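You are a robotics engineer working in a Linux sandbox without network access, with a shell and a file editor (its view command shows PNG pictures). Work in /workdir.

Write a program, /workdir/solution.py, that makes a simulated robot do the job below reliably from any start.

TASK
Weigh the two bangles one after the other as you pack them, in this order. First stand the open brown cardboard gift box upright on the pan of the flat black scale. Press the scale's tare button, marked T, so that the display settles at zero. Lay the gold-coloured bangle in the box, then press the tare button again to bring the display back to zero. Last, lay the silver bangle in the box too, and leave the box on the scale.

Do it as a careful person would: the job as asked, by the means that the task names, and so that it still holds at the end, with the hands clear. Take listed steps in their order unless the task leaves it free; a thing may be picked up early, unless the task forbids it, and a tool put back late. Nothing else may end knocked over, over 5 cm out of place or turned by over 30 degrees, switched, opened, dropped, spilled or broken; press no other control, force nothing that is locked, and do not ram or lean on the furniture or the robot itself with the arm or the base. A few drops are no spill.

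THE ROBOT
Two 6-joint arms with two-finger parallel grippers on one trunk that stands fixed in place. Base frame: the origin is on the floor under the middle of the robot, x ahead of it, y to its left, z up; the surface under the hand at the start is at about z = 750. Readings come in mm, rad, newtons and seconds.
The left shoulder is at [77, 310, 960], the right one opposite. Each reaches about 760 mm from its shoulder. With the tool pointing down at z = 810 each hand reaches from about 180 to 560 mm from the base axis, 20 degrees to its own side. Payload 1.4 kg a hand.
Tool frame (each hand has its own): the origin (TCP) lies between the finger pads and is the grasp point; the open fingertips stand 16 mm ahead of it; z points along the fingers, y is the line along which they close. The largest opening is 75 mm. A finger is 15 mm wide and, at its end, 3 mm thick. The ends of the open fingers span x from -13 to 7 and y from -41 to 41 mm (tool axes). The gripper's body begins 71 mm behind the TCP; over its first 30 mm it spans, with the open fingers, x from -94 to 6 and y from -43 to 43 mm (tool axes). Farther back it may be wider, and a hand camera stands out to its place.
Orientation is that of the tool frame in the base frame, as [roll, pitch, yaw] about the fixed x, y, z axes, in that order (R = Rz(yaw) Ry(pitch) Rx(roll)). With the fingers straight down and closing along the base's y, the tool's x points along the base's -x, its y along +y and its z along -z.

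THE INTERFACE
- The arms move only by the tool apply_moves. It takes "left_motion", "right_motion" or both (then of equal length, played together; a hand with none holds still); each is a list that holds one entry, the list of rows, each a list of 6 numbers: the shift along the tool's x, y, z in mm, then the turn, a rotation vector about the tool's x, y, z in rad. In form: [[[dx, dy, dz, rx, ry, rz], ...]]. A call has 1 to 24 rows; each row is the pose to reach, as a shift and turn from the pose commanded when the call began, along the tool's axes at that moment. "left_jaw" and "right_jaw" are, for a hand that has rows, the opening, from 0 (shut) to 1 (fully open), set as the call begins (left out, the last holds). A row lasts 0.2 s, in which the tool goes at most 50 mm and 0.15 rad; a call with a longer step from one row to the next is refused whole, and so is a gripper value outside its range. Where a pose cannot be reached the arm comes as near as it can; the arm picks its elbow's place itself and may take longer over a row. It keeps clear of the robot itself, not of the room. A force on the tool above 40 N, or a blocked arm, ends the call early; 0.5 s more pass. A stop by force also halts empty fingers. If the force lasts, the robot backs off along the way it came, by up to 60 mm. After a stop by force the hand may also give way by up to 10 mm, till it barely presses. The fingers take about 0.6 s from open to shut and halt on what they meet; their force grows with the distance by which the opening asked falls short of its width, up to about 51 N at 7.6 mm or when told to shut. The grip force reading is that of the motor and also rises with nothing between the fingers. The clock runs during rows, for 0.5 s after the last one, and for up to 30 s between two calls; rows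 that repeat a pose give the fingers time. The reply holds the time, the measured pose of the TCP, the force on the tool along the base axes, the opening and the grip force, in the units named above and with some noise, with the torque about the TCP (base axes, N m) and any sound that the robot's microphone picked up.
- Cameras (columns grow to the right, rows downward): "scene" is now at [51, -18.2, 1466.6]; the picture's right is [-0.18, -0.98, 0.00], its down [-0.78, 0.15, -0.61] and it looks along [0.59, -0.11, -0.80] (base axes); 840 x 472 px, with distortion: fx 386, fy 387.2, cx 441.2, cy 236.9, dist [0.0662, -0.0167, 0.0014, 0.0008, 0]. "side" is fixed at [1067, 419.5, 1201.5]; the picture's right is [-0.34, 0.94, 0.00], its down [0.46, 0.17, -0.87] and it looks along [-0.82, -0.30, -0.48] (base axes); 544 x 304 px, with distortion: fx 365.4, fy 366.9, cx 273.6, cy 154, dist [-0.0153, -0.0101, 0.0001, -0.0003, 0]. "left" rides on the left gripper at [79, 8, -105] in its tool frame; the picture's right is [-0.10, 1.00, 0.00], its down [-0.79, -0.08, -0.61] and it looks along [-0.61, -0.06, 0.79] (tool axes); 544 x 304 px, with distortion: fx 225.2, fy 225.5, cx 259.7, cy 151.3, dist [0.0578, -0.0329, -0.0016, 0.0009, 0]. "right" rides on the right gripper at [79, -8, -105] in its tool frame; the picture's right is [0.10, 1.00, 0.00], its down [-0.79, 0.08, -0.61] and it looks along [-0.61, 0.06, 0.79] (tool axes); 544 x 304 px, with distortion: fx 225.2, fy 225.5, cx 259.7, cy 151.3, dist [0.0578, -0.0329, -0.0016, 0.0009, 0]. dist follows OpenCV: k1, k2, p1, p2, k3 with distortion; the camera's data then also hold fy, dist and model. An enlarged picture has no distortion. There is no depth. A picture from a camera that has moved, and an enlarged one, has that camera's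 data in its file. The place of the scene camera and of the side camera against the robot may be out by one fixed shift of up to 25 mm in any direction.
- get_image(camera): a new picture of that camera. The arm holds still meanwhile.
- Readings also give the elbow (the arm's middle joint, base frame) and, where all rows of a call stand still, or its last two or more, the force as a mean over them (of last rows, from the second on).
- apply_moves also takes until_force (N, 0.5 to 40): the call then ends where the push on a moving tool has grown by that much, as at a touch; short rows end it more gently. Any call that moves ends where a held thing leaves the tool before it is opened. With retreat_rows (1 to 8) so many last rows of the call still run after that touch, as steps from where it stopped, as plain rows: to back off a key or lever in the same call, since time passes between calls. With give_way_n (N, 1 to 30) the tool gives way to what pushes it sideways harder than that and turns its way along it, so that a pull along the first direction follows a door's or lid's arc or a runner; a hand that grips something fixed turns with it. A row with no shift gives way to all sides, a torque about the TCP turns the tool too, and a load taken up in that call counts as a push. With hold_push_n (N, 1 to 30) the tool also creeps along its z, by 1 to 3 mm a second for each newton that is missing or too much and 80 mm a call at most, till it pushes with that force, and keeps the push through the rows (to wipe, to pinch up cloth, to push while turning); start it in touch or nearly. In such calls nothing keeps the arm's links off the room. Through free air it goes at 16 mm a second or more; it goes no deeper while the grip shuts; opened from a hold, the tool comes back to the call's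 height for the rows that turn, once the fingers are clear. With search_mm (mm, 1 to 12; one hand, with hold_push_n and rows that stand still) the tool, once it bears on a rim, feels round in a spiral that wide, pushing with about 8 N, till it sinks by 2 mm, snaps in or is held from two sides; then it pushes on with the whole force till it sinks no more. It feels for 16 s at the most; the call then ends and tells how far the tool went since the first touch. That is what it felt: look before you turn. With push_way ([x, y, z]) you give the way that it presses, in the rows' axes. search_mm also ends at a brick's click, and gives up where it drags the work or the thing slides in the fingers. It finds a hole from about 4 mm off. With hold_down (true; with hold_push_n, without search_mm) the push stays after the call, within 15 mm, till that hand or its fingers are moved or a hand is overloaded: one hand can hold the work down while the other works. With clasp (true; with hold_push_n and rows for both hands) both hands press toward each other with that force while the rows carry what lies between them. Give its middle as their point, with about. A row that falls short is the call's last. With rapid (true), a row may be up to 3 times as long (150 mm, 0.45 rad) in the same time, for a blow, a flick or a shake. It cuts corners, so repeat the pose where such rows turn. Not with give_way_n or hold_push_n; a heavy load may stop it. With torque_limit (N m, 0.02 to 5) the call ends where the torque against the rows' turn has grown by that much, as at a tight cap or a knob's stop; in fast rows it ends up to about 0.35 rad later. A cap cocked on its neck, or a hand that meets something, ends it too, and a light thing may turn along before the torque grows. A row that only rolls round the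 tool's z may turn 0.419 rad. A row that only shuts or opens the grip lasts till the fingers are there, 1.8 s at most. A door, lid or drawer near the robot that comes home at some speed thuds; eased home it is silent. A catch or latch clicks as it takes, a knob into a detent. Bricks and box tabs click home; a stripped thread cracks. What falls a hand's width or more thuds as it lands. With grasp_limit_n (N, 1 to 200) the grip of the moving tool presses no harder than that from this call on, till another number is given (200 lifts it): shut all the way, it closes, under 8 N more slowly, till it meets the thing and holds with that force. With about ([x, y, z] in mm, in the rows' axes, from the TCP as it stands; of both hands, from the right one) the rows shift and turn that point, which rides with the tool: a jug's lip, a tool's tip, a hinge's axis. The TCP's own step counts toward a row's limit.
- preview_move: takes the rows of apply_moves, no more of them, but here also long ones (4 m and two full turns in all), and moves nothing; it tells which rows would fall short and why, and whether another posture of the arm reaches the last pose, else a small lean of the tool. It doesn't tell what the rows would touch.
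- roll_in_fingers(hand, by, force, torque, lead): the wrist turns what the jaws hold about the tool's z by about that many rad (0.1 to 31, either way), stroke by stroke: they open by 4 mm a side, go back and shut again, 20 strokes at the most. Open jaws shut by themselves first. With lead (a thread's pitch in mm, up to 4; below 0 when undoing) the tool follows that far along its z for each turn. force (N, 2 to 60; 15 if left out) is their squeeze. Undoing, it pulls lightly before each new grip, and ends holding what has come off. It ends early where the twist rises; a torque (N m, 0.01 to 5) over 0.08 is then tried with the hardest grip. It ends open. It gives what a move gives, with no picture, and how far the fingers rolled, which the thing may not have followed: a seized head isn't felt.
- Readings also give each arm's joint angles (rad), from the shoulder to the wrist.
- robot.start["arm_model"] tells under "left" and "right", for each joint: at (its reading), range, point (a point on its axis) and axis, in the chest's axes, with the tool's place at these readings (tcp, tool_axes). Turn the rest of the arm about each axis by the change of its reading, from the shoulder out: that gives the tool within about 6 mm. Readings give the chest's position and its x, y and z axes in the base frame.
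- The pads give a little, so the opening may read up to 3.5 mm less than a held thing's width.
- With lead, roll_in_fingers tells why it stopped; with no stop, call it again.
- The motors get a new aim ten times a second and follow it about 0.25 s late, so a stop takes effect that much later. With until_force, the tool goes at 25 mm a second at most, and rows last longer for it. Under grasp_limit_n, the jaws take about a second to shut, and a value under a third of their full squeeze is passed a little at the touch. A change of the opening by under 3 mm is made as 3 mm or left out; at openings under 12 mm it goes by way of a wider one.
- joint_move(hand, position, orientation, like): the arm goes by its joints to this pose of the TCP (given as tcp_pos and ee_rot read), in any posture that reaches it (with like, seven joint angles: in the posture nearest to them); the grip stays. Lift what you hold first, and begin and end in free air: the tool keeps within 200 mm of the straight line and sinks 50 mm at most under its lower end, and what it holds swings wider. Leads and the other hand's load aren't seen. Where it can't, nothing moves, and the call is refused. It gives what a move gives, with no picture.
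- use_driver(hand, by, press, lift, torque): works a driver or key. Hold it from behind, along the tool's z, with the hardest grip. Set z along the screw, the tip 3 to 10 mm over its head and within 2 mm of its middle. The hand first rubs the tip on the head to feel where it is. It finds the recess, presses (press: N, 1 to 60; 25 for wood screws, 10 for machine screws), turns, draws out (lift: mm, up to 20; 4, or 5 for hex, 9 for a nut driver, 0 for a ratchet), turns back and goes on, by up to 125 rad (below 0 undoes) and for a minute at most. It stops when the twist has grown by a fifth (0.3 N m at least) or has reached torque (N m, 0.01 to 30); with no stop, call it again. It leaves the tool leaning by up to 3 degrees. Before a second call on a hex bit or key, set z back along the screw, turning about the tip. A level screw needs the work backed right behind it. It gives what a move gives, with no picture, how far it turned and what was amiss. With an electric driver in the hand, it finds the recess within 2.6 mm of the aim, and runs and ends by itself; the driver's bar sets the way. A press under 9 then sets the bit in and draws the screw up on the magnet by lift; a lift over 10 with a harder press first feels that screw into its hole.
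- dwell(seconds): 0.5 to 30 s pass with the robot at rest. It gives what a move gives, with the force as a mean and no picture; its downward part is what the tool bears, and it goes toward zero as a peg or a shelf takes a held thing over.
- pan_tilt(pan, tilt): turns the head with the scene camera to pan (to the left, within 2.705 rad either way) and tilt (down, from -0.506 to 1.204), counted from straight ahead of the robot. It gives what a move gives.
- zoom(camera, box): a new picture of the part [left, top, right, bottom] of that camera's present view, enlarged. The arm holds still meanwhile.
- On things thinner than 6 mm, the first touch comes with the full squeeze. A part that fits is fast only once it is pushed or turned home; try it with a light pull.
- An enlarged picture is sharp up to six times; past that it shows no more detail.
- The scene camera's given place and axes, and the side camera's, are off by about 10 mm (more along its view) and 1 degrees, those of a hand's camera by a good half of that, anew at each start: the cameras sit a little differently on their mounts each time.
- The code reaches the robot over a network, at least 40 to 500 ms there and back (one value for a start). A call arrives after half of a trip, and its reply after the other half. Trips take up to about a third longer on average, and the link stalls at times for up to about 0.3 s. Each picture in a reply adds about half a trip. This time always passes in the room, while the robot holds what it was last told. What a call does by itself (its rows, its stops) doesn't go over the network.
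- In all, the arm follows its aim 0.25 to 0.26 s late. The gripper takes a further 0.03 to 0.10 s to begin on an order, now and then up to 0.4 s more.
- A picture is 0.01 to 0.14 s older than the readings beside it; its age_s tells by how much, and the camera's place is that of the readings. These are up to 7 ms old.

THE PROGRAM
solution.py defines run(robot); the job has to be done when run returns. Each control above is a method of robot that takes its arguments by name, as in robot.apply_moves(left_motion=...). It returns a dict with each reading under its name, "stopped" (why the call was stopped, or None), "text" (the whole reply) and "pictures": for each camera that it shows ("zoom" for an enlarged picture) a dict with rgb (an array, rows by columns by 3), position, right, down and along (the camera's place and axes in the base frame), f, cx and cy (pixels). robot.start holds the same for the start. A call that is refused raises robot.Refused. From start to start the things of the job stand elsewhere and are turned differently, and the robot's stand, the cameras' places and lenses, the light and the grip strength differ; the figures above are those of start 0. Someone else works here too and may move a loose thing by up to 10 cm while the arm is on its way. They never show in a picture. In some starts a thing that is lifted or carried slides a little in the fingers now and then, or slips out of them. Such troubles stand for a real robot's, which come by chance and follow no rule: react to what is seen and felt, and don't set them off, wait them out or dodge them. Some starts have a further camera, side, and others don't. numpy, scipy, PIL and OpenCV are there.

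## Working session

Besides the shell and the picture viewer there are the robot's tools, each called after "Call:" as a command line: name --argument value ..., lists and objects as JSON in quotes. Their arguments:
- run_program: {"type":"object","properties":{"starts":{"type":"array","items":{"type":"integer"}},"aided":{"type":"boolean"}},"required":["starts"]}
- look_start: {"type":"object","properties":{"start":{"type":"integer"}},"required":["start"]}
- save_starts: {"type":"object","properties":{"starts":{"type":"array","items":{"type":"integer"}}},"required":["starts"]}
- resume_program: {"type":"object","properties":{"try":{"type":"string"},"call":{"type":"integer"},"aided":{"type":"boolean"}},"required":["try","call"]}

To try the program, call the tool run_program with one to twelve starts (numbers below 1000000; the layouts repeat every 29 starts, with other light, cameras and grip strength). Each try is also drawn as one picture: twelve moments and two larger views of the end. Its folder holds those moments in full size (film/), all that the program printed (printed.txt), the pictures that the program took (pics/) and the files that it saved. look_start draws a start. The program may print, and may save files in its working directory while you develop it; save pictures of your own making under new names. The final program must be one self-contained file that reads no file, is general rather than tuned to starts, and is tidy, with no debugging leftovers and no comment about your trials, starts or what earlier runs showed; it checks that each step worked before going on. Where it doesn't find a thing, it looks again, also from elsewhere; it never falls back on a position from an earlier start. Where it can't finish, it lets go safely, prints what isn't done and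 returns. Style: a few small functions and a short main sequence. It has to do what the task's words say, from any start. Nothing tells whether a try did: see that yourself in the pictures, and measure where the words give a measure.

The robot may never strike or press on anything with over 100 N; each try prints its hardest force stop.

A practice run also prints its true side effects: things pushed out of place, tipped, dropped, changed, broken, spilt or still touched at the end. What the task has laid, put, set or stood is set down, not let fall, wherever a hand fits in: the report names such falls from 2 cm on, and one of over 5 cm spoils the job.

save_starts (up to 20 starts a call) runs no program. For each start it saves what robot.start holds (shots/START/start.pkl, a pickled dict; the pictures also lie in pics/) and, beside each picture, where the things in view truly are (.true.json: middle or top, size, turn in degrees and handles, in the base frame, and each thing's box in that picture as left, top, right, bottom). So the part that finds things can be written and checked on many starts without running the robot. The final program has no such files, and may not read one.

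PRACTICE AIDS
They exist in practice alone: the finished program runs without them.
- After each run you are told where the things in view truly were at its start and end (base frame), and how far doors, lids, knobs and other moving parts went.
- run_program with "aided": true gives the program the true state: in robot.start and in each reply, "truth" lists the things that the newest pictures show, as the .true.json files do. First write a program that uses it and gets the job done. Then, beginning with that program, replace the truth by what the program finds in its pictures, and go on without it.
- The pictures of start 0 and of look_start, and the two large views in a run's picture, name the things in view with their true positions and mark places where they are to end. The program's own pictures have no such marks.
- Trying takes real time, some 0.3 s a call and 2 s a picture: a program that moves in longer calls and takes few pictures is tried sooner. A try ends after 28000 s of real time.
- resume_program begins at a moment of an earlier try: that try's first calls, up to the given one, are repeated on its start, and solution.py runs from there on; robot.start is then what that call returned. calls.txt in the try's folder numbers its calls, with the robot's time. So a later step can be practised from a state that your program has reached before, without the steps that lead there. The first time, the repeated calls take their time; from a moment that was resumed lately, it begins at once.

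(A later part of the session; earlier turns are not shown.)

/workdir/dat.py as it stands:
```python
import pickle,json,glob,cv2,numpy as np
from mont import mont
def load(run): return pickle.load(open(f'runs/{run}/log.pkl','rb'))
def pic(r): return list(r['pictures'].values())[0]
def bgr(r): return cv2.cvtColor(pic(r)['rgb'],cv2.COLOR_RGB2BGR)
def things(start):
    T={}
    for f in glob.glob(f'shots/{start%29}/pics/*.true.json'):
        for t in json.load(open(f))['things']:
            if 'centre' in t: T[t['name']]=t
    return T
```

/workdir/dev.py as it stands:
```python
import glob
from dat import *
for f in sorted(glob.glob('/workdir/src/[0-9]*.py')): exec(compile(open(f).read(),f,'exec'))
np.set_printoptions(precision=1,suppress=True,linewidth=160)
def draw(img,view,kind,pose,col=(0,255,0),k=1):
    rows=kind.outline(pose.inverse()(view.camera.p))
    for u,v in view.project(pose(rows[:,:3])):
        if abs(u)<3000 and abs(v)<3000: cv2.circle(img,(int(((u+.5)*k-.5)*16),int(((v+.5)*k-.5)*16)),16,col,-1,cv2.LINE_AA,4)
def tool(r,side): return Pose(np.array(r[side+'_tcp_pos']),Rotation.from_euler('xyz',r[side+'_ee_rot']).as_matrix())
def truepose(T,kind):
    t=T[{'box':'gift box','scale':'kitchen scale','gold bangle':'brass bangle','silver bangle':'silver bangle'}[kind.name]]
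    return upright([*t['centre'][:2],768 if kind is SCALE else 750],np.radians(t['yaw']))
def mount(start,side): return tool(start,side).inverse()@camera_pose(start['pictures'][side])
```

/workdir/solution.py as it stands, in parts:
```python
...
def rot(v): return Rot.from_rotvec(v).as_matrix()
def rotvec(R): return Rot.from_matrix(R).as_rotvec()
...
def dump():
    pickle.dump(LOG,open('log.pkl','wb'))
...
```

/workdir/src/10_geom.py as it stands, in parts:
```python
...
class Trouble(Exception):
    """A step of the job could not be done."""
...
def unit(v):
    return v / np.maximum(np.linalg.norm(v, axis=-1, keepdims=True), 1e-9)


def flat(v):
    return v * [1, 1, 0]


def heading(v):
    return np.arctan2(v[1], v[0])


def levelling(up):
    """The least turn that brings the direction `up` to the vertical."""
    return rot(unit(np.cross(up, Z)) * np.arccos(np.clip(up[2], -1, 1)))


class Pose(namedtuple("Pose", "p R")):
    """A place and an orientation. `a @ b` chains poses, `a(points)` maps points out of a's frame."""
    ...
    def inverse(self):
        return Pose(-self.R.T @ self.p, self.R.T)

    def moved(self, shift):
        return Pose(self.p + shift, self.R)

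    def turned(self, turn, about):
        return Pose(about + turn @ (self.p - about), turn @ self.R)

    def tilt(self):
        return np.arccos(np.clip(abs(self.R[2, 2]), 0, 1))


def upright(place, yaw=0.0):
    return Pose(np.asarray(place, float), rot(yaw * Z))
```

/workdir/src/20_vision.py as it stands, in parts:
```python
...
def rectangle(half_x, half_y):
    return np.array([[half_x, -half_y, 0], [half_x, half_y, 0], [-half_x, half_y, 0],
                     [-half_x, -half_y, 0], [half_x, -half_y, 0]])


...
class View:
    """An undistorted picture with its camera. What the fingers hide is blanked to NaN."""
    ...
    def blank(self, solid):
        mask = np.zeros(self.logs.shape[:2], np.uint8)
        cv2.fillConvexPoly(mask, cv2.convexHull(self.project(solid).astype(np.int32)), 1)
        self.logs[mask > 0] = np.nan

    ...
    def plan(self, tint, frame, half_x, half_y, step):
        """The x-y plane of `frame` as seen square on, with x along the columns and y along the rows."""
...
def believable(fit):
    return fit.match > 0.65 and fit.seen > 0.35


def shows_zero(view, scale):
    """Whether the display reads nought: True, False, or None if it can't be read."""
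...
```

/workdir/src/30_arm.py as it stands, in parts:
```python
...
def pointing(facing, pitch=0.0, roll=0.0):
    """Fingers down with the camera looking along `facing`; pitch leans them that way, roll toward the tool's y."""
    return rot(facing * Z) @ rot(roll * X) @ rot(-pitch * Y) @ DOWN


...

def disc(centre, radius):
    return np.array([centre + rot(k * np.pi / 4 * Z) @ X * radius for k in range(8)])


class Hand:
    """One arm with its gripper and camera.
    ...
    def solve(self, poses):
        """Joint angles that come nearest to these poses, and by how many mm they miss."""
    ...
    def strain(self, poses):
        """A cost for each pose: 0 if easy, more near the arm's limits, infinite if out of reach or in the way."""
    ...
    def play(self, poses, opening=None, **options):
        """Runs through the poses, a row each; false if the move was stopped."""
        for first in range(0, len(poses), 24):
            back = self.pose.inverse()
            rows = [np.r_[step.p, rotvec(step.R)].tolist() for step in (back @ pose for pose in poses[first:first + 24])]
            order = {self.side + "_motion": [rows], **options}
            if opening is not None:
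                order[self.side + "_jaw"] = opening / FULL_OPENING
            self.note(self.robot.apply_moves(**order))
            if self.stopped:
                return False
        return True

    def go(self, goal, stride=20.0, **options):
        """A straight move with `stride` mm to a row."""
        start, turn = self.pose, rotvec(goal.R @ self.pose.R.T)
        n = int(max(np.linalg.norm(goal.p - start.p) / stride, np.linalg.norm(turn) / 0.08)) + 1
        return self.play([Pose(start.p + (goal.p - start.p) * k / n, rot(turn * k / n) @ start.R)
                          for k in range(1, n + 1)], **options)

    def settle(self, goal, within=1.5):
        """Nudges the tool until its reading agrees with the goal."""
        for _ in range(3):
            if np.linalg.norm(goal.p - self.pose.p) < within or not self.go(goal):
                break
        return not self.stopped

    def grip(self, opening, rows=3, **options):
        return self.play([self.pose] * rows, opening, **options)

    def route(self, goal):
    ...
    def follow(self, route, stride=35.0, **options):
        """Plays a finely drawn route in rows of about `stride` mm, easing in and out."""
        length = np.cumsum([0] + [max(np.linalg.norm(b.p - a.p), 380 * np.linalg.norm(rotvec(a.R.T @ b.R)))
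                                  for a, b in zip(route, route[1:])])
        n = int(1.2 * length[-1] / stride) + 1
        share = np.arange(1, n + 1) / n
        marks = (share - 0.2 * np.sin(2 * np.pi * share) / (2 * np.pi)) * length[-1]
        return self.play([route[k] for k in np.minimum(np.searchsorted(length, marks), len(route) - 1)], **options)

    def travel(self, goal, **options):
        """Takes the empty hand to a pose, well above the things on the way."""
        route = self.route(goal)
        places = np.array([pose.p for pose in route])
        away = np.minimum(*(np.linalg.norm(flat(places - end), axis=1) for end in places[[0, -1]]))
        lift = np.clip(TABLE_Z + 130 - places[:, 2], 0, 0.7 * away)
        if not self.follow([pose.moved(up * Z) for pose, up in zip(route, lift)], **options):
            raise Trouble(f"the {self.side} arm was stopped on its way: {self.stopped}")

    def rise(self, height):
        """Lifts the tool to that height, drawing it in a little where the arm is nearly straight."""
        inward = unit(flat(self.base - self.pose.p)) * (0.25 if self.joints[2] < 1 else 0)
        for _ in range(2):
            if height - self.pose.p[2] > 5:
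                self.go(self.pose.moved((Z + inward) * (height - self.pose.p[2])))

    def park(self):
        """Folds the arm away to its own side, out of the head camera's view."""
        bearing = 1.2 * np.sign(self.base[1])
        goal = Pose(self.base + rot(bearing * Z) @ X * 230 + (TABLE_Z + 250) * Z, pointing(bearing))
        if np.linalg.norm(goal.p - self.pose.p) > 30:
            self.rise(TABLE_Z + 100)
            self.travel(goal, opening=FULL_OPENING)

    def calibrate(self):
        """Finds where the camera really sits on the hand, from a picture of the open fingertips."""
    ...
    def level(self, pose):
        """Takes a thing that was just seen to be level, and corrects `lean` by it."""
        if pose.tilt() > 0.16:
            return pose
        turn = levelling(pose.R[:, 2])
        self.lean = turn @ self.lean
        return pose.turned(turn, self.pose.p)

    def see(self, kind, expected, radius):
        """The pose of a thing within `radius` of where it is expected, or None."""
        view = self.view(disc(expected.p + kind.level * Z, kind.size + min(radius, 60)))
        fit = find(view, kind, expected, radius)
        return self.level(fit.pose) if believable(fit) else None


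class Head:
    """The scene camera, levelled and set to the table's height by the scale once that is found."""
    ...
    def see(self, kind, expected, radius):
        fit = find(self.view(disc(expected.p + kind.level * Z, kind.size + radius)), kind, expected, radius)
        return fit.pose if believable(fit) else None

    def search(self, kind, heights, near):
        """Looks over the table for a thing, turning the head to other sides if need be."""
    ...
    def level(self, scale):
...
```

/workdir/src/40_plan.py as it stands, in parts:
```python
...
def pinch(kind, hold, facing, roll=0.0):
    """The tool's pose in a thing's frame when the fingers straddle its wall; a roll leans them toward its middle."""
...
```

```bash
cd /workdir && cat base.py e2.py && cat t4.py && ls runs runs/005_start1 && cat runs/005_start1/calls.txt | head -50
```

```text
import pickle, time, cv2
LOG=[]; VERB=False
class Arm(Kin):
    def __init__(s,robot,side):
        super().__init__(robot.start,side)
        s.robot=robot; s.side=side; s.take(robot.start)
        s.cp,s.cR=s.p.copy(),s.Rm.copy()
        s.base=s.pt[0].copy()
    def take(s,r):
        s.r=r
        s.p=np.array(r[s.side+'_tcp_pos']); s.Rm=Rot.from_euler('xyz',r[s.side+'_ee_rot']).as_matrix()
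        s.q=np.array(r[s.side+'_joint angles'])[J]; s.f=np.array(r[s.side+'_force']); s.w=r[s.side+'_width']
    def play(s,poses,jaw=None,**kw):
        for i in range(0,len(poses),24):
            part=poses[i:i+24]
            rows=[[float(v) for v in np.r_[s.cR.T@(p-s.cp),rotvec(s.cR.T@R)]] for p,R in part]
            a={s.side+'_motion':[rows]}
            if jaw is not None: a[s.side+'_jaw']=jaw
            r=s.robot.apply_moves(**a,**kw); s.take(r)
            s.cp,s.cR=part[-1]
            if r['stopped']:
                print('STOP',r['stopped']); s.cp,s.cR=s.p.copy(),s.Rm.copy(); break
        if VERB: print(s.side,'cmd',s.cp.round(1),'err',(s.p-s.cp).round(1),np.degrees(rotvec(s.Rm@s.cR.T)).round(1),'f',s.f,'w',s.w,'t',r['clock'],list(r['pictures']))
        return r
    def line(s,p,R=None,step=30,**kw):
        p=np.array(p,float); R=s.cR if R is None else R
        w=rotvec(R@s.cR.T)
        n=int(max(np.linalg.norm(p-s.cp)/step,np.linalg.norm(w)/0.12))+1
        return s.play([(s.cp+(p-s.cp)*k/n,rot(w*k/n)@s.cR) for k in range(1,n+1)],**kw)
    def swing(s,p,R,**kw):
        p=np.array(p,float)
        q0,_=s.ik(s.cp,s.cR,s.q); q1,e=s.ik(p,R,s.seed(p))
        assert e<1,(p,e)
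        n=1
        while True:
            P=[s.fk(q0+(q1-q0)*k/n)[:2] for k in range(n+1)]
            if all(np.linalg.norm(a[0]-b[0])<40 and np.linalg.norm(rotvec(a[1].T@b[1]))<.12 for a,b in zip(P,P[1:])): break
            n+=1
        return s.play(P[1:],**kw)
    def az(s,p): return np.arctan2(p[1]-s.base[1],p[0]-s.base[0])
    def seed(s,p): return np.array([s.az(p)*s.ax[0][2],.6,1.3,1,1.57,0])
    def polar(s,a,r,z): return np.array([s.base[0]+r*np.cos(a),s.base[1]+r*np.sin(a),z])
def project(c,P):
    d=np.atleast_2d(P)-c['position']; x=d@c['right']/(d@c['along']); y=d@c['down']/(d@c['along'])
    if c.get('dist') is not None:
        k1,k2,p1,p2,k3=c['dist']; r2=x*x+y*y; g=1+k1*r2+k2*r2*r2+k3*r2**3
        x,y=x*g+2*p1*x*y+p2*(r2+2*x*x),y*g+p1*(r2+2*y*y)+2*p2*x*y
    return np.c_[c['f']*x+c['cx'],c.get('fy',c['f'])*y+c['cy']]
def keep(tag,r):
    LOG.append((tag,r))
def dump():
    pickle.dump(LOG,open('log.pkl','wb'))
def truth(r,name,key='centre'):
    T=r['truth']; T=T['things'] if isinstance(T,dict) else T
    for t in T:
        if t['name']==name and key in t: return t
def run(robot):
    rng=np.random.default_rng(int(abs(robot.start['left_tcp_pos'][0])*10))
    L,R=Arm(robot,'left'),Arm(robot,'right')
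    keep('start',robot.start)
    def park(a):
        an=1.2*np.sign(a.base[1])
        if a.cp[2]<900: a.swing(a.polar(a.az(a.cp),min(450,np.linalg.norm((a.cp-a.base)[:2])),930),pose(a.az(a.cp),.2))
        a.swing(a.polar(an,230,1000),pose(an))
    park(L);park(R)
    for a in (L,R):
        keep('fing '+a.side,robot.zoom(camera=a.side,box=[160,95,360,208]))
    robot.pan_tilt(pan=0.25,tilt=0.95)
    r=robot.zoom(camera='scene',box=[0,0,840,472]); keep('scene',r); sc=r['pictures']['zoom']
    r2=robot.get_image(camera='scene'); sc=r2['pictures']['scene']; keep('scene raw',r2)
    T={n:np.array((truth(r2,n) or truth(robot.start,n))['centre']) for n in('gift box','brass bangle','silver bangle','kitchen scale tare button')}
    T['pan']=np.array((truth(r2,'kitchen scale pan','top') or truth(robot.start,'kitchen scale pan','top'))['top'])
    for n,p in T.items():
        if 'tare' in n: continue
        u,v=project(sc,p)[0]; h=70 if n=='pan' else 40
        keep('z '+n,robot.zoom(camera='scene',box=[int(max(0,u-h*1.4)),int(max(0,v-h)),int(min(840,u+h*1.4)),int(min(472,v+h))]))
    for a in (L,R):
        names=['gift box']*3+['pan']*2+['kitchen scale tare button']*2 if a is L else ['brass bangle']*2+['silver bangle']*2+['kitchen scale tare button']*3+['pan']*2
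        if T['pan'][1]>200: names=names+['brass bangle','silver bangle'] if a is L else names[:4]
        first=True
        for n in names:
            for k in range(200):
                Rr=rot(rng.normal(0,.1,3)*[1,1,0])@pose(a.az(T[n])+rng.uniform(-1.7,1.7),rng.uniform(-.1,.1+k*.005))
                d=rng.uniform(60,110+k)
                p=T[n]-Rr[:,2]*d-Rr[:,0]*rng.uniform(-10-k*.5,10)
                if p[2]<830 or p[0]<260: continue
                q,e=a.ik(p,Rr,a.seed(p))
                if e<.5 and q[2]>.55 and abs(q[5])<1.9: break
            else: continue
            if first: a.swing(a.polar(a.az(p),330,960),pose(a.az(p)))
            else: a.swing(a.polar(a.az(a.cp),min(450,np.linalg.norm((a.cp-a.base)[:2])),910),pose(a.az(a.cp),.2))
            first=False
            a.swing(p,Rr,jaw=float(rng.choice([1,1,.4])))
            r=robot.zoom(camera=a.side,box=[60,0,460,225]); keep(a.side+' '+n,r)
        park(a)
    dump()
from dev import *
import time
KN={'gift box':BOX,'pan':SCALE,'kitchen scale tare button':SCALE,'brass bangle':GOLD,'silver bangle':SILVER}
ims=[];lab=[];OUT=[]
rng=np.random.default_rng(0)
for s in (1,5,7,12,20,23):
    L=load(f'005_start{s}'); T=things(s); M={};F={}
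    for i,side in ((1,'left'),(2,'right')):
        m=mount(L[0][1],side); v=View(pic(L[i][1]),m)
        f=refine(v,FINGERS,upright([0,0,0]),slack=(4,4,6,.01,.01,.01),reaches=(10,10,8,5,5,3,3,2,1.5,1,1))
        M[side]=m;F[side]=f.pose.inverse()@m
    for i,(t,r) in enumerate(L):
        side=t.split()[0]
        if side not in M: continue
        kind=KN[t[len(side)+1:]]
        tl=camera_pose(pic(r))@M[side].inverse()
        v=View(pic(r),tl@F[side])
        w=75 if refine(v,FINGERS,tl,reaches=(1,),slack=(.3,.3,.3,.001,.001,.001)).match>.45 else 30
        for so in finger_solids(w): v.blank(tl(so))
        tp=truepose(T,kind); t0=time.time()
        yaw=heading(tp.R[:,0])
        f=locate(v,kind,tp.p+np.r_[rng.uniform(-25,25,2),0],60 if kind is SCALE else 110,turns=yaw+np.radians([-8,-4,0,4,8]) if kind is SCALE else kind.turns,count=4)
        dy=heading(f.pose.R[:,0])-yaw; dy=(dy+np.pi/4)%(np.pi/2)-np.pi/4 if not kind.tube else 0
        R=f.pose.R@(rot(Z*(yaw+dy-heading(f.pose.R[:,0]))))
        tcp_err=tp(Pose(f.pose.p,R).inverse()(tl.p))-tl.p
        other=0
        if kind.tube or f.match<.8: print(f'{s}/{i}',side[0],kind.name[:4],f'm{f.match:.2f} s{f.seen:.2f}',(f.pose.p-tp.p).round(),'tilt',np.degrees(rotvec(levelling(f.pose.R[:,2])))[:2])
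        OUT.append((s,side,kind.name,tl,Pose(f.pose.p,R),tp,f.match))
        im=bgr(r); im[np.isnan(v.logs[...,0])]//=2; im[np.isnan(v.logs[...,0]),0]+=70; draw(im,v,kind,f.pose); ims.append(im); lab.append(f'{s}/{i} {f.match:.2f}')
pickle.dump([(a,b,c,tuple(d),tuple(e),tuple(f),g) for a,b,c,d,e,f,g in OUT],open('fits.pkl','wb'))
pickle.dump((ims,lab),open('ims.pkl','wb'))
runs:
003_start0
004_start0
005_start1
005_start12
005_start20
005_start23
005_start5
005_start7

runs/005_start1:
calls.txt
film
film.png
log.pkl
pics
printed.txt
solution.py
1 2.9 s apply_moves
2 6.7 s apply_moves
3 6.9 s zoom
4 7.1 s zoom
5 8.7 s pan_tilt
6 8.8 s zoom
7 9.1 s get_image
8 9.3 s zoom
9 9.5 s zoom
10 9.8 s zoom
11 10.0 s zoom
12 13.8 s apply_moves
13 16.0 s apply_moves
14 16.2 s zoom
15 18.4 s apply_moves
16 20.1 s apply_moves
17 20.3 s zoom
18 22.6 s apply_moves
19 24.6 s apply_moves
20 24.8 s zoom
21 27.3 s apply_moves
22 29.2 s apply_moves
23 29.4 s zoom
24 31.1 s apply_moves
25 34.6 s apply_moves
26 34.8 s zoom
27 38.5 s apply_moves
28 39.8 s apply_moves
29 40.2 s zoom
30 41.4 s apply_moves
31 43.3 s apply_moves
32 43.4 s zoom
33 45.8 s apply_moves
34 50.3 s apply_moves
35 54.3 s apply_moves
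36 56.8 s apply_moves
37 57.0 s zoom
38 59.5 s apply_moves
39 61.6 s apply_moves
40 61.7 s zoom
41 64.1 s apply_moves
42 66.8 s apply_moves
43 66.9 s zoom
44 69.0 s apply_moves
45 71.7 s apply_moves
46 71.9 s zoom
47 74.7 s apply_moves
48 78.8 s apply_moves
49 79.0 s zoom
50 82.5 s apply_moves
```

View /workdir/start0/pics/000_scene.png

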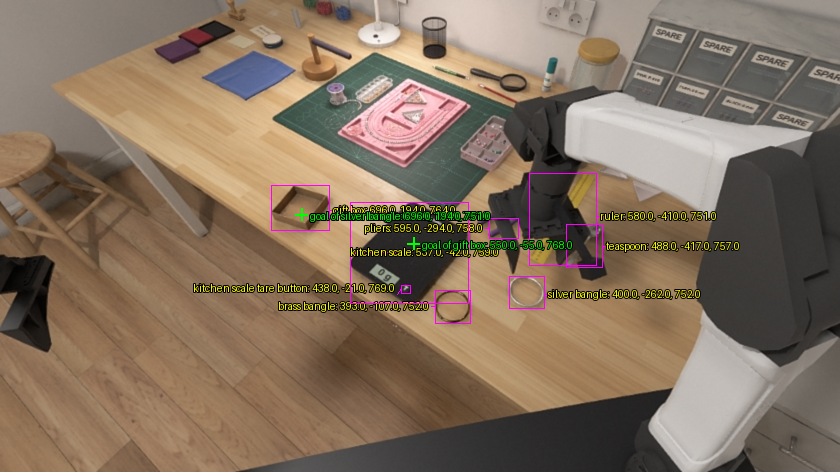

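```bash
cd /workdir && cat > t8.py <<'E'
from dev import *
# clearance of ring and outer finger inside the box, by pitch / skew / offset
def finger_pts(opening):
    pts=[]
    for h in np.arange(0,45,1.0):
        th=2.9+0.175*h
        for x in (7,-4.7-0.88*h):
            pts+= [[x,opening/2+th,16-h],[x,-opening/2-th,16-h]]
    return np.array(pts)
for pitch in (0,10,20,30):
  hold=Hold(1,np.radians(pitch))
  for skew in (-45,-35,-25,-20,-15,-10,-5,0,10,20):
    best=None
    ring=upright(BOX_WALL*Z,np.pi/4+np.radians(skew))
    P=(ring@pinch(GOLD,hold,0))(finger_pts(5)); P=P[P[:,2]<28]
    lo=np.minimum(P[:,:2].min(0),-35.6); hi=np.maximum(P[:,:2].max(0),35.6)
    print(pitch,skew,'half-clear',(87-(hi-lo))/2,'offset',-(hi+lo)/2)
E
python3 t8.py
```

```text
0 -45 half-clear [7.9 4.2] offset [-0.   3.7]
0 -35 half-clear [7.9 4. ] offset [-0.   3.9]
0 -25 half-clear [4.9 4.4] offset [-3.   3.5]
0 -20 half-clear [3.7 4.9] offset [-4.2  3. ]
0 -15 half-clear [2.6 5.6] offset [-5.3  2.3]
0 -10 half-clear [1.6 6.3] offset [-6.3  1.6]
0 -5 half-clear [0.9 7.3] offset [-7.   0.6]
0 0 half-clear [0.4 7.9] offset [-7.5 -0. ]
0 10 half-clear [-0.1  7.9] offset [-8. -0.]
0 20 half-clear [0.2 7.9] offset [-7.7 -0. ]
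10 -45 half-clear [7.9 4.2] offset [-0.   3.7]
10 -35 half-clear [7.9 3.6] offset [-0.   4.3]
10 -25 half-clear [7.9 3.7] offset [-0.   4.2]
10 -20 half-clear [7.6 4. ] offset [-0.3  3.9]
10 -15 half-clear [6.4 4.5] offset [-1.5  3.4]
10 -10 half-clear [5.3 5.1] offset [-2.6  2.8]
10 -5 half-clear [4.4 5.9] offset [-3.5  2. ]
10 0 half-clear [3.7 6.8] offset [-4.2  1.1]
10 10 half-clear [2.6 7.9] offset [-5.3 -0. ]
10 20 half-clear [2.3 7.9] offset [-5.6 -0. ]
20 -45 half-clear [7.9 4. ] offset [-0.   3.9]
20 -35 half-clear [7.9 3. ] offset [-0.   4.9]
20 -25 half-clear [7.9 2.7] offset [-0.   5.2]
20 -20 half-clear [7.9 2.8] offset [-0.   5.1]
20 -15 half-clear [7.9 3.1] offset [-0.   4.8]
20 -10 half-clear [7.9 3.6] offset [-0.   4.3]
20 -5 half-clear [6.9 4.2] offset [-1.   3.7]
20 0 half-clear [6. 5.] offset [-1.9  2.9]
20 10 half-clear [4.6 7. ] offset [-3.3  0.9]
20 20 half-clear [3.8 7.9] offset [-4.1 -0. ]
30 -45 half-clear [7.9 3.8] offset [-0.   4.1]
30 -35 half-clear [7.9 2.4] offset [-0.   5.5]
30 -25 half-clear [7.9 1.7] offset [-0.   6.2]
30 -20 half-clear [7.9 1.6] offset [-0.   6.3]
30 -15 half-clear [7.9 1.7] offset [-0.   6.2]
30 -10 half-clear [7.9 2. ] offset [-0.   5.9]
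30 -5 half-clear [7.9 2.5] offset [-0.   5.4]
30 0 half-clear [7.9 3.1] offset [-0.   4.8]
30 10 half-clear [6.3 4.9] offset [-1.6  3. ]
30 20 half-clear [5.2 7.3] offset [-2.7  0.6]
```

```bash
cd /workdir && python3 - <<'E'
import re
p='src/30_arm.py'; s=open(p).read()
s=s.replace('''            back = self.pose.inverse()
            rows = [np.r_[step.p, rotvec(step.R)].tolist() for step in (back @ pose for pose in poses[first:first + 24])]
''','''            steps = [self.read.inverse() @ Pose(pose.p, self.lean.T @ pose.R) for pose in poses[first:first + 24]]
            rows = [np.r_[step.p, rotvec(step.R)].tolist() for step in steps]
''')
s=s.replace('''        """Runs through the poses, a row each; false if the move was stopped."""''','''        """Runs through the poses, a row each."""''')
s=s.replace('''            if self.stopped:
                return False
        return True
''','''            if self.stopped:
                raise Trouble(f"the {self.side} arm was stopped: {self.stopped}")
''')
s=s.replace('''        return self.play([Pose(start.p + (goal.p - start.p) * k / n, rot(turn * k / n) @ start.R)
                          for k in range(1, n + 1)], **options)
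''','''        self.play([Pose(start.p + (goal.p - start.p) * k / n, rot(turn * k / n) @ start.R)
                   for k in range(1, n + 1)], **options)
''')
s=s.replace('''    def settle(self, goal, within=1.5):
        """Nudges the tool until its reading agrees with the goal."""
        for _ in range(3):
            if np.linalg.norm(goal.p - self.pose.p) < within or not self.go(goal):
                break
        return not self.stopped

    def grip(self, opening, rows=3, **options):
        return self.play([self.pose] * rows, opening, **options)
''','''    def settle(self, goal, within=2.0):
        """Nudges the tool until its reading agrees with the goal."""
        for _ in range(3):
            if apart(goal, self.pose) > within:
                self.go(goal)

    def touch_down(self, goal):
        """Lowers the tool to the goal and on until it is borne up; returns how far above the goal that was."""
        self.go(goal, stride=8)
        for _ in range(5):
            height = self.pose.p[2]
            self.go(goal.moved((height - 5 - goal.p[2]) * Z))
            if height - self.pose.p[2] < 2:
                break
        return self.pose.p[2] - goal.p[2]

    def grip(self, opening, rows=3, **options):
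        self.play([self.pose] * rows, opening, **options)
''')
s=s.replace("        return self.play([route[k] for k","        self.play([route[k] for k")
s=s.replace('''        if not self.follow([pose.moved(up * Z) for pose, up in zip(route, lift)], **options):
            raise Trouble(f"the {self.side} arm was stopped on its way: {self.stopped}")
''','''        self.follow([pose.moved(up * Z) for pose, up in zip(route, lift)], **options)
''')
s=s.replace('''        if pose.tilt() > 0.16:
            return pose
        turn = levelling(pose.R[:, 2])
        self.lean = turn @ self.lean
''','''        turn = levelling(pose.R[:, 2])
        if np.linalg.norm(rotvec(turn @ self.lean)) > 0.14:
            return pose
        self.lean = turn @ self.lean
''')
s=s.replace('''def disc(centre, radius):''','''def backed(tool, distance):
    return tool @ upright(-distance * Z)


def apart(a, b):
    """How far two poses are from each other, in mm; a degree counts as one."""
    return max(np.linalg.norm(a.p - b.p), np.degrees(np.linalg.norm(rotvec(a.R.T @ b.R))))


def disc(centre, radius):''')
s=s.replace('''    def see(self, kind, expected, radius):
        """The pose of a thing within `radius` of where it is expected, or None."""
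        view = self.view(disc(expected.p + kind.level * Z, kind.size + min(radius, 60)))
        fit = find(view, kind, expected, radius)
''','''    def see(self, kind, expected, radius=110, hidden=()):
        """The pose of a thing within `radius` of where it is expected, or None."""
        view = self.view(disc(expected.p + kind.level * Z, kind.size + min(radius, 60)))
        for solid in hidden:
            view.blank(solid)
        fit = find(view, kind, expected, radius)
''')
open(p,'w').write(s)
E
cat > src/40_plan.py <<'E'
# ---------------------------------------------------------------- grasps and where to set things down

# side: the thing's middle lies toward the tool's +y (1) or -y (-1); pitch: the fingers' lean along the wall they pinch.
Hold = namedtuple("Hold", "side pitch")
BOX_HOLDS = [Hold(side, np.radians(pitch)) for side in (1, -1) for pitch in range(0, 45, 5)]
RING_HOLDS = [Hold(1, 0), Hold(-1, 0)]
PINCH_OPENING = 24.0

# A pose for the tool with its cost, and the pose of the thing that it takes or sets down there.
Option = namedtuple("Option", "cost tool thing")


def pinch(kind, hold, facing=0.0, roll=0.0):
    """The tool's pose in a thing's frame when the fingers straddle its wall; a roll leans them toward its middle."""
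    R = pointing(0, hold.pitch, hold.side * roll)
    if kind is BOX:
        low = (PINCH_OPENING / 2 + 3) * np.sin(roll) + 6 * np.sin(hold.pitch)
        tip = np.array([0, -hold.side * (BOX_HALF - BOX_WALL / 2 - 8 * np.tan(roll)), low + max(3, 8 - 12 * roll)])
    else:
        tip = np.array([0, -hold.side * RING_RADIUS, 0])
    return upright(0 * Z, facing) @ Pose(tip - R @ TIP, R)


def tipped(thing, grasp, degrees):
    """The tool's pose that brings what it holds to `thing`, but with the far side still raised by so many degrees."""
    tool = thing @ grasp
    return tool.turned(rot(np.cross(unit(flat(thing.p - tool(TIP))), Z) * np.radians(degrees)), tool(TIP))


def cheapest(hand, options, turning=0.0):
    """The best option with the arm's strain added, and `turning` for each degree that the hand would have to turn."""
    turns = rotvec(np.array([option.tool.R for option in options]) @ hand.pose.R.T)
    costs = (hand.strain([option.tool for option in options]) + [option.cost for option in options]
             + turning * np.degrees(np.linalg.norm(turns, axis=1)))
    return options[np.argmin(costs)]._replace(cost=costs.min())


def choose(hand, options):
    option = cheapest(hand, options, turning=0.1)
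    if option.cost == np.inf:
        raise Trouble(f"it is out of the {hand.side} arm's reach")
    return option


def box_picks(box, hold):
    return [Option(0.3 * degrees + 3 * (degrees > 0), box @ pinch(BOX, hold, wall * np.pi / 2, np.radians(degrees)), box)
            for wall in range(4) for degrees in range(0, 55, 5)]


def box_settings(scale, grasp, packer):
    """Ways to stand the box on the pan; they favour a corner toward the arm that is to pack it."""
    toward = flat(packer.base - scale(PAN))
    stretch = np.clip((np.linalg.norm(toward) - 480) / 60, 0, 1)
    options = []
    for yaw in np.radians(np.arange(0, 360, 7.5)):
        box = upright(scale(PAN) + 6 * stretch * unit(toward), yaw)
        skew = np.degrees(abs((yaw - heading(toward)) % (np.pi / 2) - np.pi / 4))
        options += [Option(0.3 * stretch * skew + 0.8 * degrees, tipped(box, grasp, degrees), box)
                    for degrees in (0, 5, 10, 15)]
    return options


def ring_picks(ring, hold, others):
    """Ways round a bangle; they favour room for the outer finger from the `others`, each (kind, pose)."""
    options = []
    for facing in np.radians(np.arange(0, 360, 10)):
        tool = ring @ pinch(GOLD, hold, facing)
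        finger = tool([[x, -hold.side * (PINCH_OPENING / 2 + 4), 16] for x in (7, -5, -18)])
        gaps = [50.0]
        for kind, pose in others:
            at = np.abs(pose.inverse()(finger)[:, :2])
            gaps.append(np.min((at - (85, 110)).max(axis=1) if kind is SCALE else np.linalg.norm(at, axis=1) - 37))
        options.append(Option(2 * max(0, 15 - min(gaps)), tool, ring))
    return options


def ring_settings(box, grasp):
    """Ways to lay a bangle in the box; it lies a little off the middle, to leave room for the outer finger."""
    options = []
    for yaw in np.radians(np.arange(0, 360, 10)):
        for degrees in range(0, 21, 4):
            ring = upright(BOX_WALL * Z, yaw)
            finger = tipped(ring, grasp, degrees)([[x, y, -10] for x in (7, -28) for y in (-10, 10)])
            both = np.vstack([finger, disc(ring.p, RING_RADIUS + RING_TUBE)])[:, :2]
            shift = np.clip(-(both.min(axis=0) + both.max(axis=0)) / 2, -4, 4)
            ring = box @ ring.moved(np.r_[shift, 0])
            options.append(Option(1.5 * (np.ptp(both, axis=0).max() - 78) + 0.4 * degrees, tipped(ring, grasp, degrees), ring))
    return options


def presses(scale):
    """Ways to set the shut fingertips on the tare button."""
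    return [Option(pitch, Pose(scale(BUTTON) - R @ TIP, R), scale)
            for facing in np.radians(np.arange(0, 360, 15)) for pitch in (0, 10, 20)
            for R in [pointing(facing, np.radians(pitch))]]


def plan_transfer(hands, kind, picks, settings):
    """The hand and hold for which both the pick and the setting down are easiest."""
    plans = [(cheapest(hand, picks(hold)).cost + cheapest(hand, settings(pinch(kind, hold))).cost + 8 * hold.pitch, hand, hold)
             for hand in hands for hold in (BOX_HOLDS if kind is BOX else RING_HOLDS)]
    cost, hand, hold = min(plans, key=lambda plan: plan[0])
    if cost == np.inf:
        raise Trouble(f"the {kind.name} is out of reach")
    return hand, hold


E
cat > src/50_job.py <<'E'
# ---------------------------------------------------------------- handling

HOVER = 80.0


def look(hand, kind, expected):
    pose = hand.see(kind, expected)
    if pose is None:
        raise Trouble(f"the {hand.side} hand can't see the {kind.name}")
    return pose


def line_up(hand, kind, place, aims, clearance, opening):
    """Follows a thing by the hand's camera till the hand is `clearance` short of the best of its aims."""
    distance = HOVER
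    hand.travel(backed(choose(hand, aims(place)).tool, distance), opening=opening)
    for _ in range(10):
        place = look(hand, kind, place)
        aim = choose(hand, aims(place))
        off = apart(backed(aim.tool, distance), hand.pose)
        if distance == clearance and off < 5:
            return aim
        if distance == clearance and off > 30:
            hand.go(backed(hand.pose, HOVER - clearance))
        distance = HOVER if off > 30 else clearance
        hand.follow(hand.route(backed(aim.tool, distance)), stride=20)
        hand.settle(backed(aim.tool, distance), 3)
    raise Trouble(f"the {hand.side} hand can't line up with the {kind.name}")


def grasp_seen(hand, kind, grasp):
    """How the thing really sits in the fingers."""
    expected = hand.pose @ grasp.inverse()
    fit = refine(hand.view(disc(expected(kind.level * Z), kind.size + 15)), kind, expected)
    if not believable(fit) or np.linalg.norm(fit.pose.p - expected.p) > 20:
        raise Trouble(f"the {kind.name} isn't in the {hand.side} hand")
    return fit.pose.inverse() @ hand.pose


def take(hand, kind, place, hold, picks):
    """Pinches a thing by its wall and lifts it; returns the tool's pose in the thing's frame."""
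    aim = line_up(hand, kind, place, picks, 35 if kind is BOX else 20, PINCH_OPENING)
    if kind is BOX:
        hand.go(aim.tool, stride=8)
        hand.settle(aim.tool, 3)
    else:
        hand.touch_down(aim.tool)
    hand.grip(0, rows=6, grasp_limit_n=20)
    hand.rise(hand.pose.p[2] + 28)
    return grasp_seen(hand, kind, pinch(kind, hold))


def carry(hand, kind, grasp, goal):
    """Takes a held thing to the goal low over the table, at the goal's height for the last stretch."""
    route = hand.route(goal)
    things = [pose @ grasp.inverse() for pose in route]
    lowest = np.array([thing(disc(0 * Z, 0.8 * kind.size))[:, 2].min() for thing in things])
    left = np.array([np.linalg.norm(flat(thing.p - things[-1].p)) for thing in things])
    wanted = np.interp(left, [130, max(left[0], 150)], [lowest[-1], lowest[0]])
    route = [pose.moved(up * Z) for pose, up in zip(route, wanted - lowest)]
    hand.rise(route[0].p[2])
    hand.follow(route, stride=20)
    hand.settle(goal, 2)


def put(hand, kind, grasp, base_kind, base, settings):
    """Carries a held thing over the scale or the box, lines it up by sight, and sets it down."""
    height = 16 if kind is BOX else BOX_HEIGHT + 10

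    def over(aim):
        centring = 0 if kind is BOX else flat(base.p - aim.thing.p)
        return aim.tool.moved(centring + height * Z)

    aim = choose(hand, settings(base, grasp))
    for turn in range(8):
        carry(hand, kind, grasp, over(aim))
        grasp = grasp_seen(hand, kind, grasp)
        held = hand.pose @ grasp.inverse()
        hidden = [held(np.vstack([rectangle(48, 48) + z * Z for z in (-2, 30)]))] if kind is BOX else []
        base = hand.see(base_kind, base, hidden=hidden) or base
        aim = choose(hand, settings(base, grasp))
        if apart(over(aim), hand.pose) < 4 + turn / 2:
            if hand.touch_down(aim.tool) < 14:
                break
            hand.rise(over(aim).p[2])
    else:
        raise Trouble(f"the {kind.name} can't be set down")
    hand.go(hand.pose.moved(4 * Z))
    hand.grip(13, rows=4)
    hand.go(backed(hand.pose, 45), stride=8)
    hand.go(backed(hand.pose, 35))
    return base


def transfer(hands, kind, place, picks, base_kind, base, settings):
    hand, hold = plan_transfer(hands, kind, lambda hold: picks(place, hold), lambda grasp: settings(base, grasp))
    hand.travel(backed(choose(hand, settings(base, pinch(kind, hold))).tool, HOVER), opening=FULL_OPENING)
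    base = look(hand, base_kind, base)
    lean = hand.lean
    grasp = take(hand, kind, place, hold, lambda place: picks(place, hold))
    hand.lean = lean
    base = put(hand, kind, grasp, base_kind, base, settings)
    hand.view(disc(base.p + 15 * Z, 80))
    hand.park()


def tare(hands, head, scale):
    hand = min(hands, key=lambda hand: cheapest(hand, presses(scale)).cost + np.linalg.norm(scale(BUTTON) - hand.base) / 100)
    aim = line_up(hand, SCALE, scale, presses, 20, 0)
    hand.go(aim.tool, stride=8)
    hand.grip(0, rows=4, hold_push_n=6)
    hand.rise(aim.tool.p[2] + 50)
    hand.robot.dwell(seconds=1.5)
    print("zero by hand", shows_zero(hand.view(disc(aim.thing(DISPLAY), 45)), look(hand, SCALE, aim.thing)))
    hand.park()
    print("zero by head", shows_zero(head.view(disc(scale(DISPLAY), 45)), scale))


def run(robot):
    hands, head = [Hand(robot, "left"), Hand(robot, "right")], Head(robot)
    for hand in hands:
        hand.park()
        hand.calibrate()
    ahead = np.array([500.0, 100.0, 0.0])
    scale = head.level(head.search(SCALE, [TABLE_Z + SCALE_HEIGHT], ahead))
    box, gold, silver = (head.search(kind, [TABLE_Z], scale.p) for kind in (BOX, GOLD, SILVER))
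    packer = min(hands, key=lambda hand: max(np.linalg.norm(flat(p - hand.base)) for p in (scale(PAN), gold.p, silver.p)))
    scale = head.see(SCALE, scale, 30)
    transfer(hands, BOX, box, box_picks, SCALE, scale, lambda scale, grasp: box_settings(scale, grasp, packer))
    print("zero by head", shows_zero(head.view(disc(scale(DISPLAY), 45)), scale))
    tare(hands, head, scale)
    box = head.see(BOX, upright(scale(PAN)), 40)
    others = [(SCALE, scale), (SILVER, silver)]
    transfer(hands, GOLD, gold, lambda ring, hold: ring_picks(ring, hold, others), BOX, box, ring_settings)
    print("zero by head", shows_zero(head.view(disc(scale(DISPLAY), 45)), scale))
    box = head.see(BOX, upright(scale(PAN)), 40)
    tare(hands, head, scale)
    transfer(hands, SILVER, silver, lambda ring, hold: ring_picks(ring, hold, others[:1]), BOX, box, ring_settings)
    print("zero by head", shows_zero(head.view(disc(scale(DISPLAY), 45)), scale))
    box = head.see(BOX, upright(scale(PAN)), 40)
E
cat > debug.py <<'E'


# ================= development logging (not part of the final program)
import pickle, time, traceback
np.set_printoptions(precision=1, suppress=True, linewidth=200)
_LOG, _N, _CALL = [], [0], [0]
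_View_init = View.__init__
_VIEWS = []
def _init(self, picture, camera=None):
    _View_init(self, picture, camera); self.rgb = picture["rgb"]; self.pic = picture; self.fits = []; self.call = _CALL[0]
    _VIEWS.append(self)
View.__init__ = _init
_depth = [0]
def _wrapfit(fn):
    def inner(view, kind, *a, **k):
        _depth[0] += 1; t = time.process_time()
        try: fit = fn(view, kind, *a, **k)
        finally: _depth[0] -= 1
        if _depth[0] == 0:
            view.fits.append((kind.name, tuple(fit.pose), fit.match, fit.seen))
            if len(view.fits) < 3 and fit.match > .25:
                print(f"   [{view.call}] {fn.__name__} {kind.name} m{fit.match:.2f} s{fit.seen:.2f} p{fit.pose.p} d{fit.pose.p - a[0].p} yaw{np.degrees(heading(fit.pose.R[:, 0])):.0f} tilt{np.degrees(fit.pose.tilt()):.1f} cpu{time.process_time() - t:.1f}")
        return fit
    return inner
refine, find = _wrapfit(refine), _wrapfit(find)
_play = Hand.play
def _logplay(self, poses, opening=None, **o):
    try: _play(self, poses, opening, **o)
    finally:
        g = poses[-1]
        print(f"[{_CALL[0]}] {self.side[0]} n{len(poses)} to{g.p} err{self.pose.p - g.p} ang{np.degrees(rotvec(self.pose.R @ g.R.T))} f{self.force} w{self.opening} {o or ''} {self.stopped or ''}")
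Hand.play = _logplay
def _named(name):
    fn = globals()[name]
    def inner(*a, **k):
        print("--", name, *[x.name for x in a if isinstance(x, Kind)][:1], *[x for x in a if isinstance(x, Hold)])
        return fn(*a, **k)
    globals()[name] = inner
for _n in ("take", "put", "tare", "transfer"):
    if _n in globals(): _named(_n)
class _Robot:
    def __init__(s, r): s._r = r; s.start = r.start; s.Refused = r.Refused
    def __getattr__(s, n):
        def call(**k):
            r = getattr(s._r, n)(**k); _CALL[0] += 1
            _LOG.append((_CALL[0], n, {a: b for a, b in r.items() if a != "pictures"}))
            if "sound" in r.get("text", "").lower() or "heard" in r.get("text", "").lower(): print("   SOUND", [l for l in r["text"].split("\n") if "sound" in l.lower() or "heard" in l.lower()])
            return r
        return call
_run = run
def run(robot):
    try: _run(_Robot(robot))
    except Exception: traceback.print_exc(); print(traceback.format_exc())
    finally:
        out = []
        for v in _VIEWS:
            pic = {k: x for k, x in v.pic.items() if k != "rgb"}
            out.append(dict(call=v.call, png=cv2.imencode(".png", v.rgb)[1], pic=pic, camera=tuple(v.camera), fits=v.fits, mask=cv2.imencode(".png", np.isnan(v.logs[..., 0]).astype(np.uint8))[1]))
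        pickle.dump((out, _LOG), open("log.pkl", "wb"))
E
cat > build.sh <<'E'
#!/bin/sh
cd /workdir; if [ "$1" = final ]; then cat src/[0-9]*.py > solution.py; else cat src/[0-9]*.py debug.py > solution.py; fi; python3 -m py_compile solution.py && wc -l solution.py
E
chmod +x build.sh; ./build.sh
cat > t7.py <<'E'
from dev import *
import time
class Rb: pass
for s in range(29):
    rb=Rb(); rb.start=pickle.load(open(f'shots/{s}/start.pkl','rb')); T=things(s)
    H=[Hand(rb,'left'),Hand(rb,'right')]
    sc,box,g,sv=[truepose(T,k) for k in (SCALE,BOX,GOLD,SILVER)]
    t0=time.time()
    packer=min(H,key=lambda h:max(np.linalg.norm(flat(p-h.base)) for p in (sc(PAN),g.p,sv.p)))
    h,hold=plan_transfer(H,BOX,lambda ho:box_picks(box,ho),lambda gr:box_settings(sc,gr,packer))
    a=cheapest(h,box_picks(box,hold)); b=cheapest(h,box_settings(sc,pinch(BOX,hold),packer))
    rl=lambda P:np.degrees(np.arcsin(abs(P.R[2,1])))
    o=f'{s} box {h.side[0]} side {hold.side} pitch {np.degrees(hold.pitch):.0f} pick {a[0]:.0f} roll {rl(a[1]):.0f} set {b[0]:.0f} roll {rl(b[1]):.0f} hov {h.solve([backed(a[1],80),backed(b[1],80)])[1].round()}'
    for r,ot in ((g,sv),(sv,g)):
        pk=lambda ho:ring_picks(r,ho,[(SCALE,sc),(GOLD,ot)])
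        h,hold=plan_transfer(H,GOLD,pk,lambda gr:ring_settings(b[2],gr))
        c=cheapest(h,pk(hold)); d=cheapest(h,ring_settings(b[2],pinch(GOLD,hold)))
        o+=f' | {h.side[0]} {hold.side} {c[0]:.0f} {d[0]:.0f} roll {rl(d[1]):.0f} hov {h.solve([backed(c[1],80),backed(d[1],80)])[1].round()}'
    print(o,f't{time.time()-t0:.1f}', [round(cheapest(h,presses(sc)).cost,1) for h in H])
E
python3 t7.py
```

```text
912 solution.py
0 box l side -1 pitch 30 pick 9 roll 15 set 1 roll 0 hov [0. 0.] | r 1 0 2 roll 0 hov [0. 0.] | r 1 0 2 roll 0 hov [0. 0.] t1.8 [np.float64(0.0), np.float64(0.0)]
1 box l side -1 pitch 5 pick 10 roll 25 set 0 roll 0 hov [0. 0.] | l -1 0 4 roll 0 hov [0. 0.] | l -1 0 4 roll 0 hov [0. 0.] t1.8 [np.float64(0.0), np.float64(0.0)]
2 box l side -1 pitch 20 pick 0 roll 0 set 1 roll 0 hov [0. 0.] | l -1 0 6 roll 4 hov [0. 0.] | r 1 0 10 roll 8 hov [0. 0.] t1.8 [np.float64(0.0), np.float64(0.0)]
3 box l side 1 pitch 30 pick 10 roll 20 set 6 roll 5 hov [0. 0.] | r 1 0 2 roll 0 hov [0. 0.] | r 1 0 2 roll 0 hov [0. 0.] t1.8 [np.float64(0.0), np.float64(0.0)]
4 box l side 1 pitch 30 pick 9 roll 20 set 1 roll 0 hov [0. 0.] | l -1 0 5 roll 4 hov [0. 0.] | r -1 0 12 roll 8 hov [0. 0.] t1.8 [np.float64(0.0), np.float64(0.0)]
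5 box l side -1 pitch 35 pick 0 roll 0 set 1 roll 0 hov [0. 0.] | r 1 0 15 roll 12 hov [0. 0.] | r 1 0 15 roll 12 hov [0. 0.] t1.7 [np.float64(0.0), np.float64(1.0)]
6 box l side 1 pitch 15 pick 0 roll 0 set 0 roll 0 hov [0. 0.] | r 1 0 1 roll 0 hov [0. 0.] | r 1 0 1 roll 0 hov [0. 0.] t1.8 [np.float64(0.0), np.float64(0.0)]
7 box l side 1 pitch 0 pick 9 roll 20 set 1 roll 0 hov [0. 0.] | r 1 0 0 roll 0 hov [0. 0.] | r 1 0 0 roll 0 hov [0. 0.] t1.7 [np.float64(0.0), np.float64(0.0)]
8 box l side -1 pitch 30 pick 0 roll 0 set 1 roll 0 hov [0. 0.] | r 1 0 2 roll 0 hov [0. 0.] | r 1 0 2 roll 0 hov [0. 0.] t1.7 [np.float64(0.0), np.float64(0.0)]
9 box l side -1 pitch 30 pick 14 roll 30 set 1 roll 0 hov [0. 0.] | r 1 0 2 roll 0 hov [0. 0.] | r 1 0 2 roll 0 hov [0. 0.] t1.7 [np.float64(0.0), np.float64(0.0)]
10 box l side 1 pitch 25 pick 0 roll 0 set 0 roll 0 hov [0. 0.] | l -1 0 0 roll 0 hov [0. 0.] | r 1 0 5 roll 0 hov [0. 0.] t1.7 [np.float64(0.0), np.float64(0.0)]
11 box l side -1 pitch 0 pick 0 roll 0 set 0 roll 0 hov [0. 0.] | r -1 0 0 roll 0 hov [0. 0.] | r -1 0 0 roll 0 hov [0. 0.] t1.7 [np.float64(0.0), np.float64(0.0)]
12 box l side -1 pitch 30 pick 10 roll 25 set 0 roll 0 hov [0. 0.] | r 1 0 1 roll 0 hov [0. 0.] | r 1 0 1 roll 0 hov [0. 0.] t1.7 [np.float64(0.0), np.float64(0.0)]
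13 box l side 1 pitch 20 pick 0 roll 0 set 0 roll 0 hov [0. 0.] | l -1 0 3 roll 0 hov [0. 0.] | r -1 0 4 roll 0 hov [0. 0.] t1.7 [np.float64(0.0), np.float64(0.0)]
14 box l side 1 pitch 5 pick 11 roll 25 set 0 roll 0 hov [0. 0.] | l -1 0 4 roll 0 hov [0. 0.] | l -1 0 4 roll 0 hov [0. 0.] t1.7 [np.float64(0.0), np.float64(0.0)]
15 box l side 1 pitch 30 pick 8 roll 15 set 1 roll 0 hov [0. 0.] | l -1 0 5 roll 4 hov [0. 0.] | r -1 0 12 roll 8 hov [0. 0.] t1.7 [np.float64(0.0), np.float64(0.0)]
16 box l side 1 pitch 30 pick 0 roll 0 set 0 roll 0 hov [0. 0.] | l -1 0 4 roll 0 hov [0. 0.] | l -1 0 4 roll 0 hov [0. 0.] t1.7 [np.float64(0.0), np.float64(0.0)]
17 box l side 1 pitch 25 pick 0 roll 0 set 1 roll 0 hov [0. 0.] | l -1 0 5 roll 4 hov [0. 0.] | r -1 0 12 roll 8 hov [0. 0.] t1.7 [np.float64(0.0), np.float64(0.0)]
18 box l side 1 pitch 35 pick 0 roll 0 set 1 roll 0 hov [0. 0.] | l -1 0 5 roll 4 hov [0. 0.] | r -1 0 12 roll 8 hov [0. 0.] t1.7 [np.float64(0.0), np.float64(0.0)]
19 box l side 1 pitch 35 pick 0 roll 0 set 1 roll 0 hov [0. 0.] | l -1 0 5 roll 4 hov [0. 0.] | r -1 0 12 roll 8 hov [0. 0.] t1.7 [np.float64(0.0), np.float64(0.0)]
20 box l side 1 pitch 0 pick 0 roll 0 set 0 roll 0 hov [0. 0.] | l -1 1 0 roll 0 hov [0. 0.] | l 1 0 0 roll 0 hov [0. 0.] t1.7 [np.float64(13.0), np.float64(inf)]
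21 box l side 1 pitch 35 pick 1 roll 0 set 0 roll 0 hov [0. 0.] | l -1 0 3 roll 0 hov [0. 0.] | r -1 0 4 roll 0 hov [0. 0.] t1.7 [np.float64(0.0), np.float64(0.0)]
22 box l side -1 pitch 0 pick 0 roll 0 set 0 roll 0 hov [0. 0.] | l 1 0 0 roll 0 hov [0. 0.] | l 1 0 0 roll 0 hov [0. 0.] t1.7 [np.float64(0.0), np.float64(inf)]
23 box l side 1 pitch 25 pick 18 roll 40 set 9 roll 10 hov [0. 0.] | r 1 0 15 roll 12 hov [0. 0.] | r 1 0 15 roll 12 hov [0. 0.] t1.7 [np.float64(0.0), np.float64(1.0)]
24 box l side -1 pitch 30 pick 18 roll 35 set 1 roll 0 hov [0. 0.] | r 1 0 2 roll 0 hov [0. 0.] | r 1 0 2 roll 0 hov [0. 0.] t1.7 [np.float64(0.0), np.float64(0.0)]
25 box l side -1 pitch 5 pick 14 roll 35 set 0 roll 0 hov [0. 0.] | l -1 0 4 roll 0 hov [0. 0.] | r 1 0 9 roll 8 hov [0. 0.] t1.7 [np.float64(0.0), np.float64(0.0)]
26 box l side -1 pitch 0 pick 0 roll 0 set 0 roll 0 hov [0. 0.] | r -1 0 0 roll 0 hov [0. 0.] | r -1 0 0 roll 0 hov [0. 0.] t1.7 [np.float64(0.0), np.float64(0.0)]
27 box l side 1 pitch 0 pick 9 roll 20 set 0 roll 0 hov [0. 0.] | r 1 0 0 roll 0 hov [0. 0.] | r 1 0 0 roll 0 hov [0. 0.] t1.7 [np.float64(0.0), np.float64(0.0)]
28 box l side 1 pitch 30 pick 9 roll 20 set 1 roll 0 hov [0. 0.] | l -1 0 5 roll 4 hov [0. 0.] | r -1 0 12 roll 8 hov [0. 0.] t1.7 [np.float64(0.0), np.float64(0.0)]
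```

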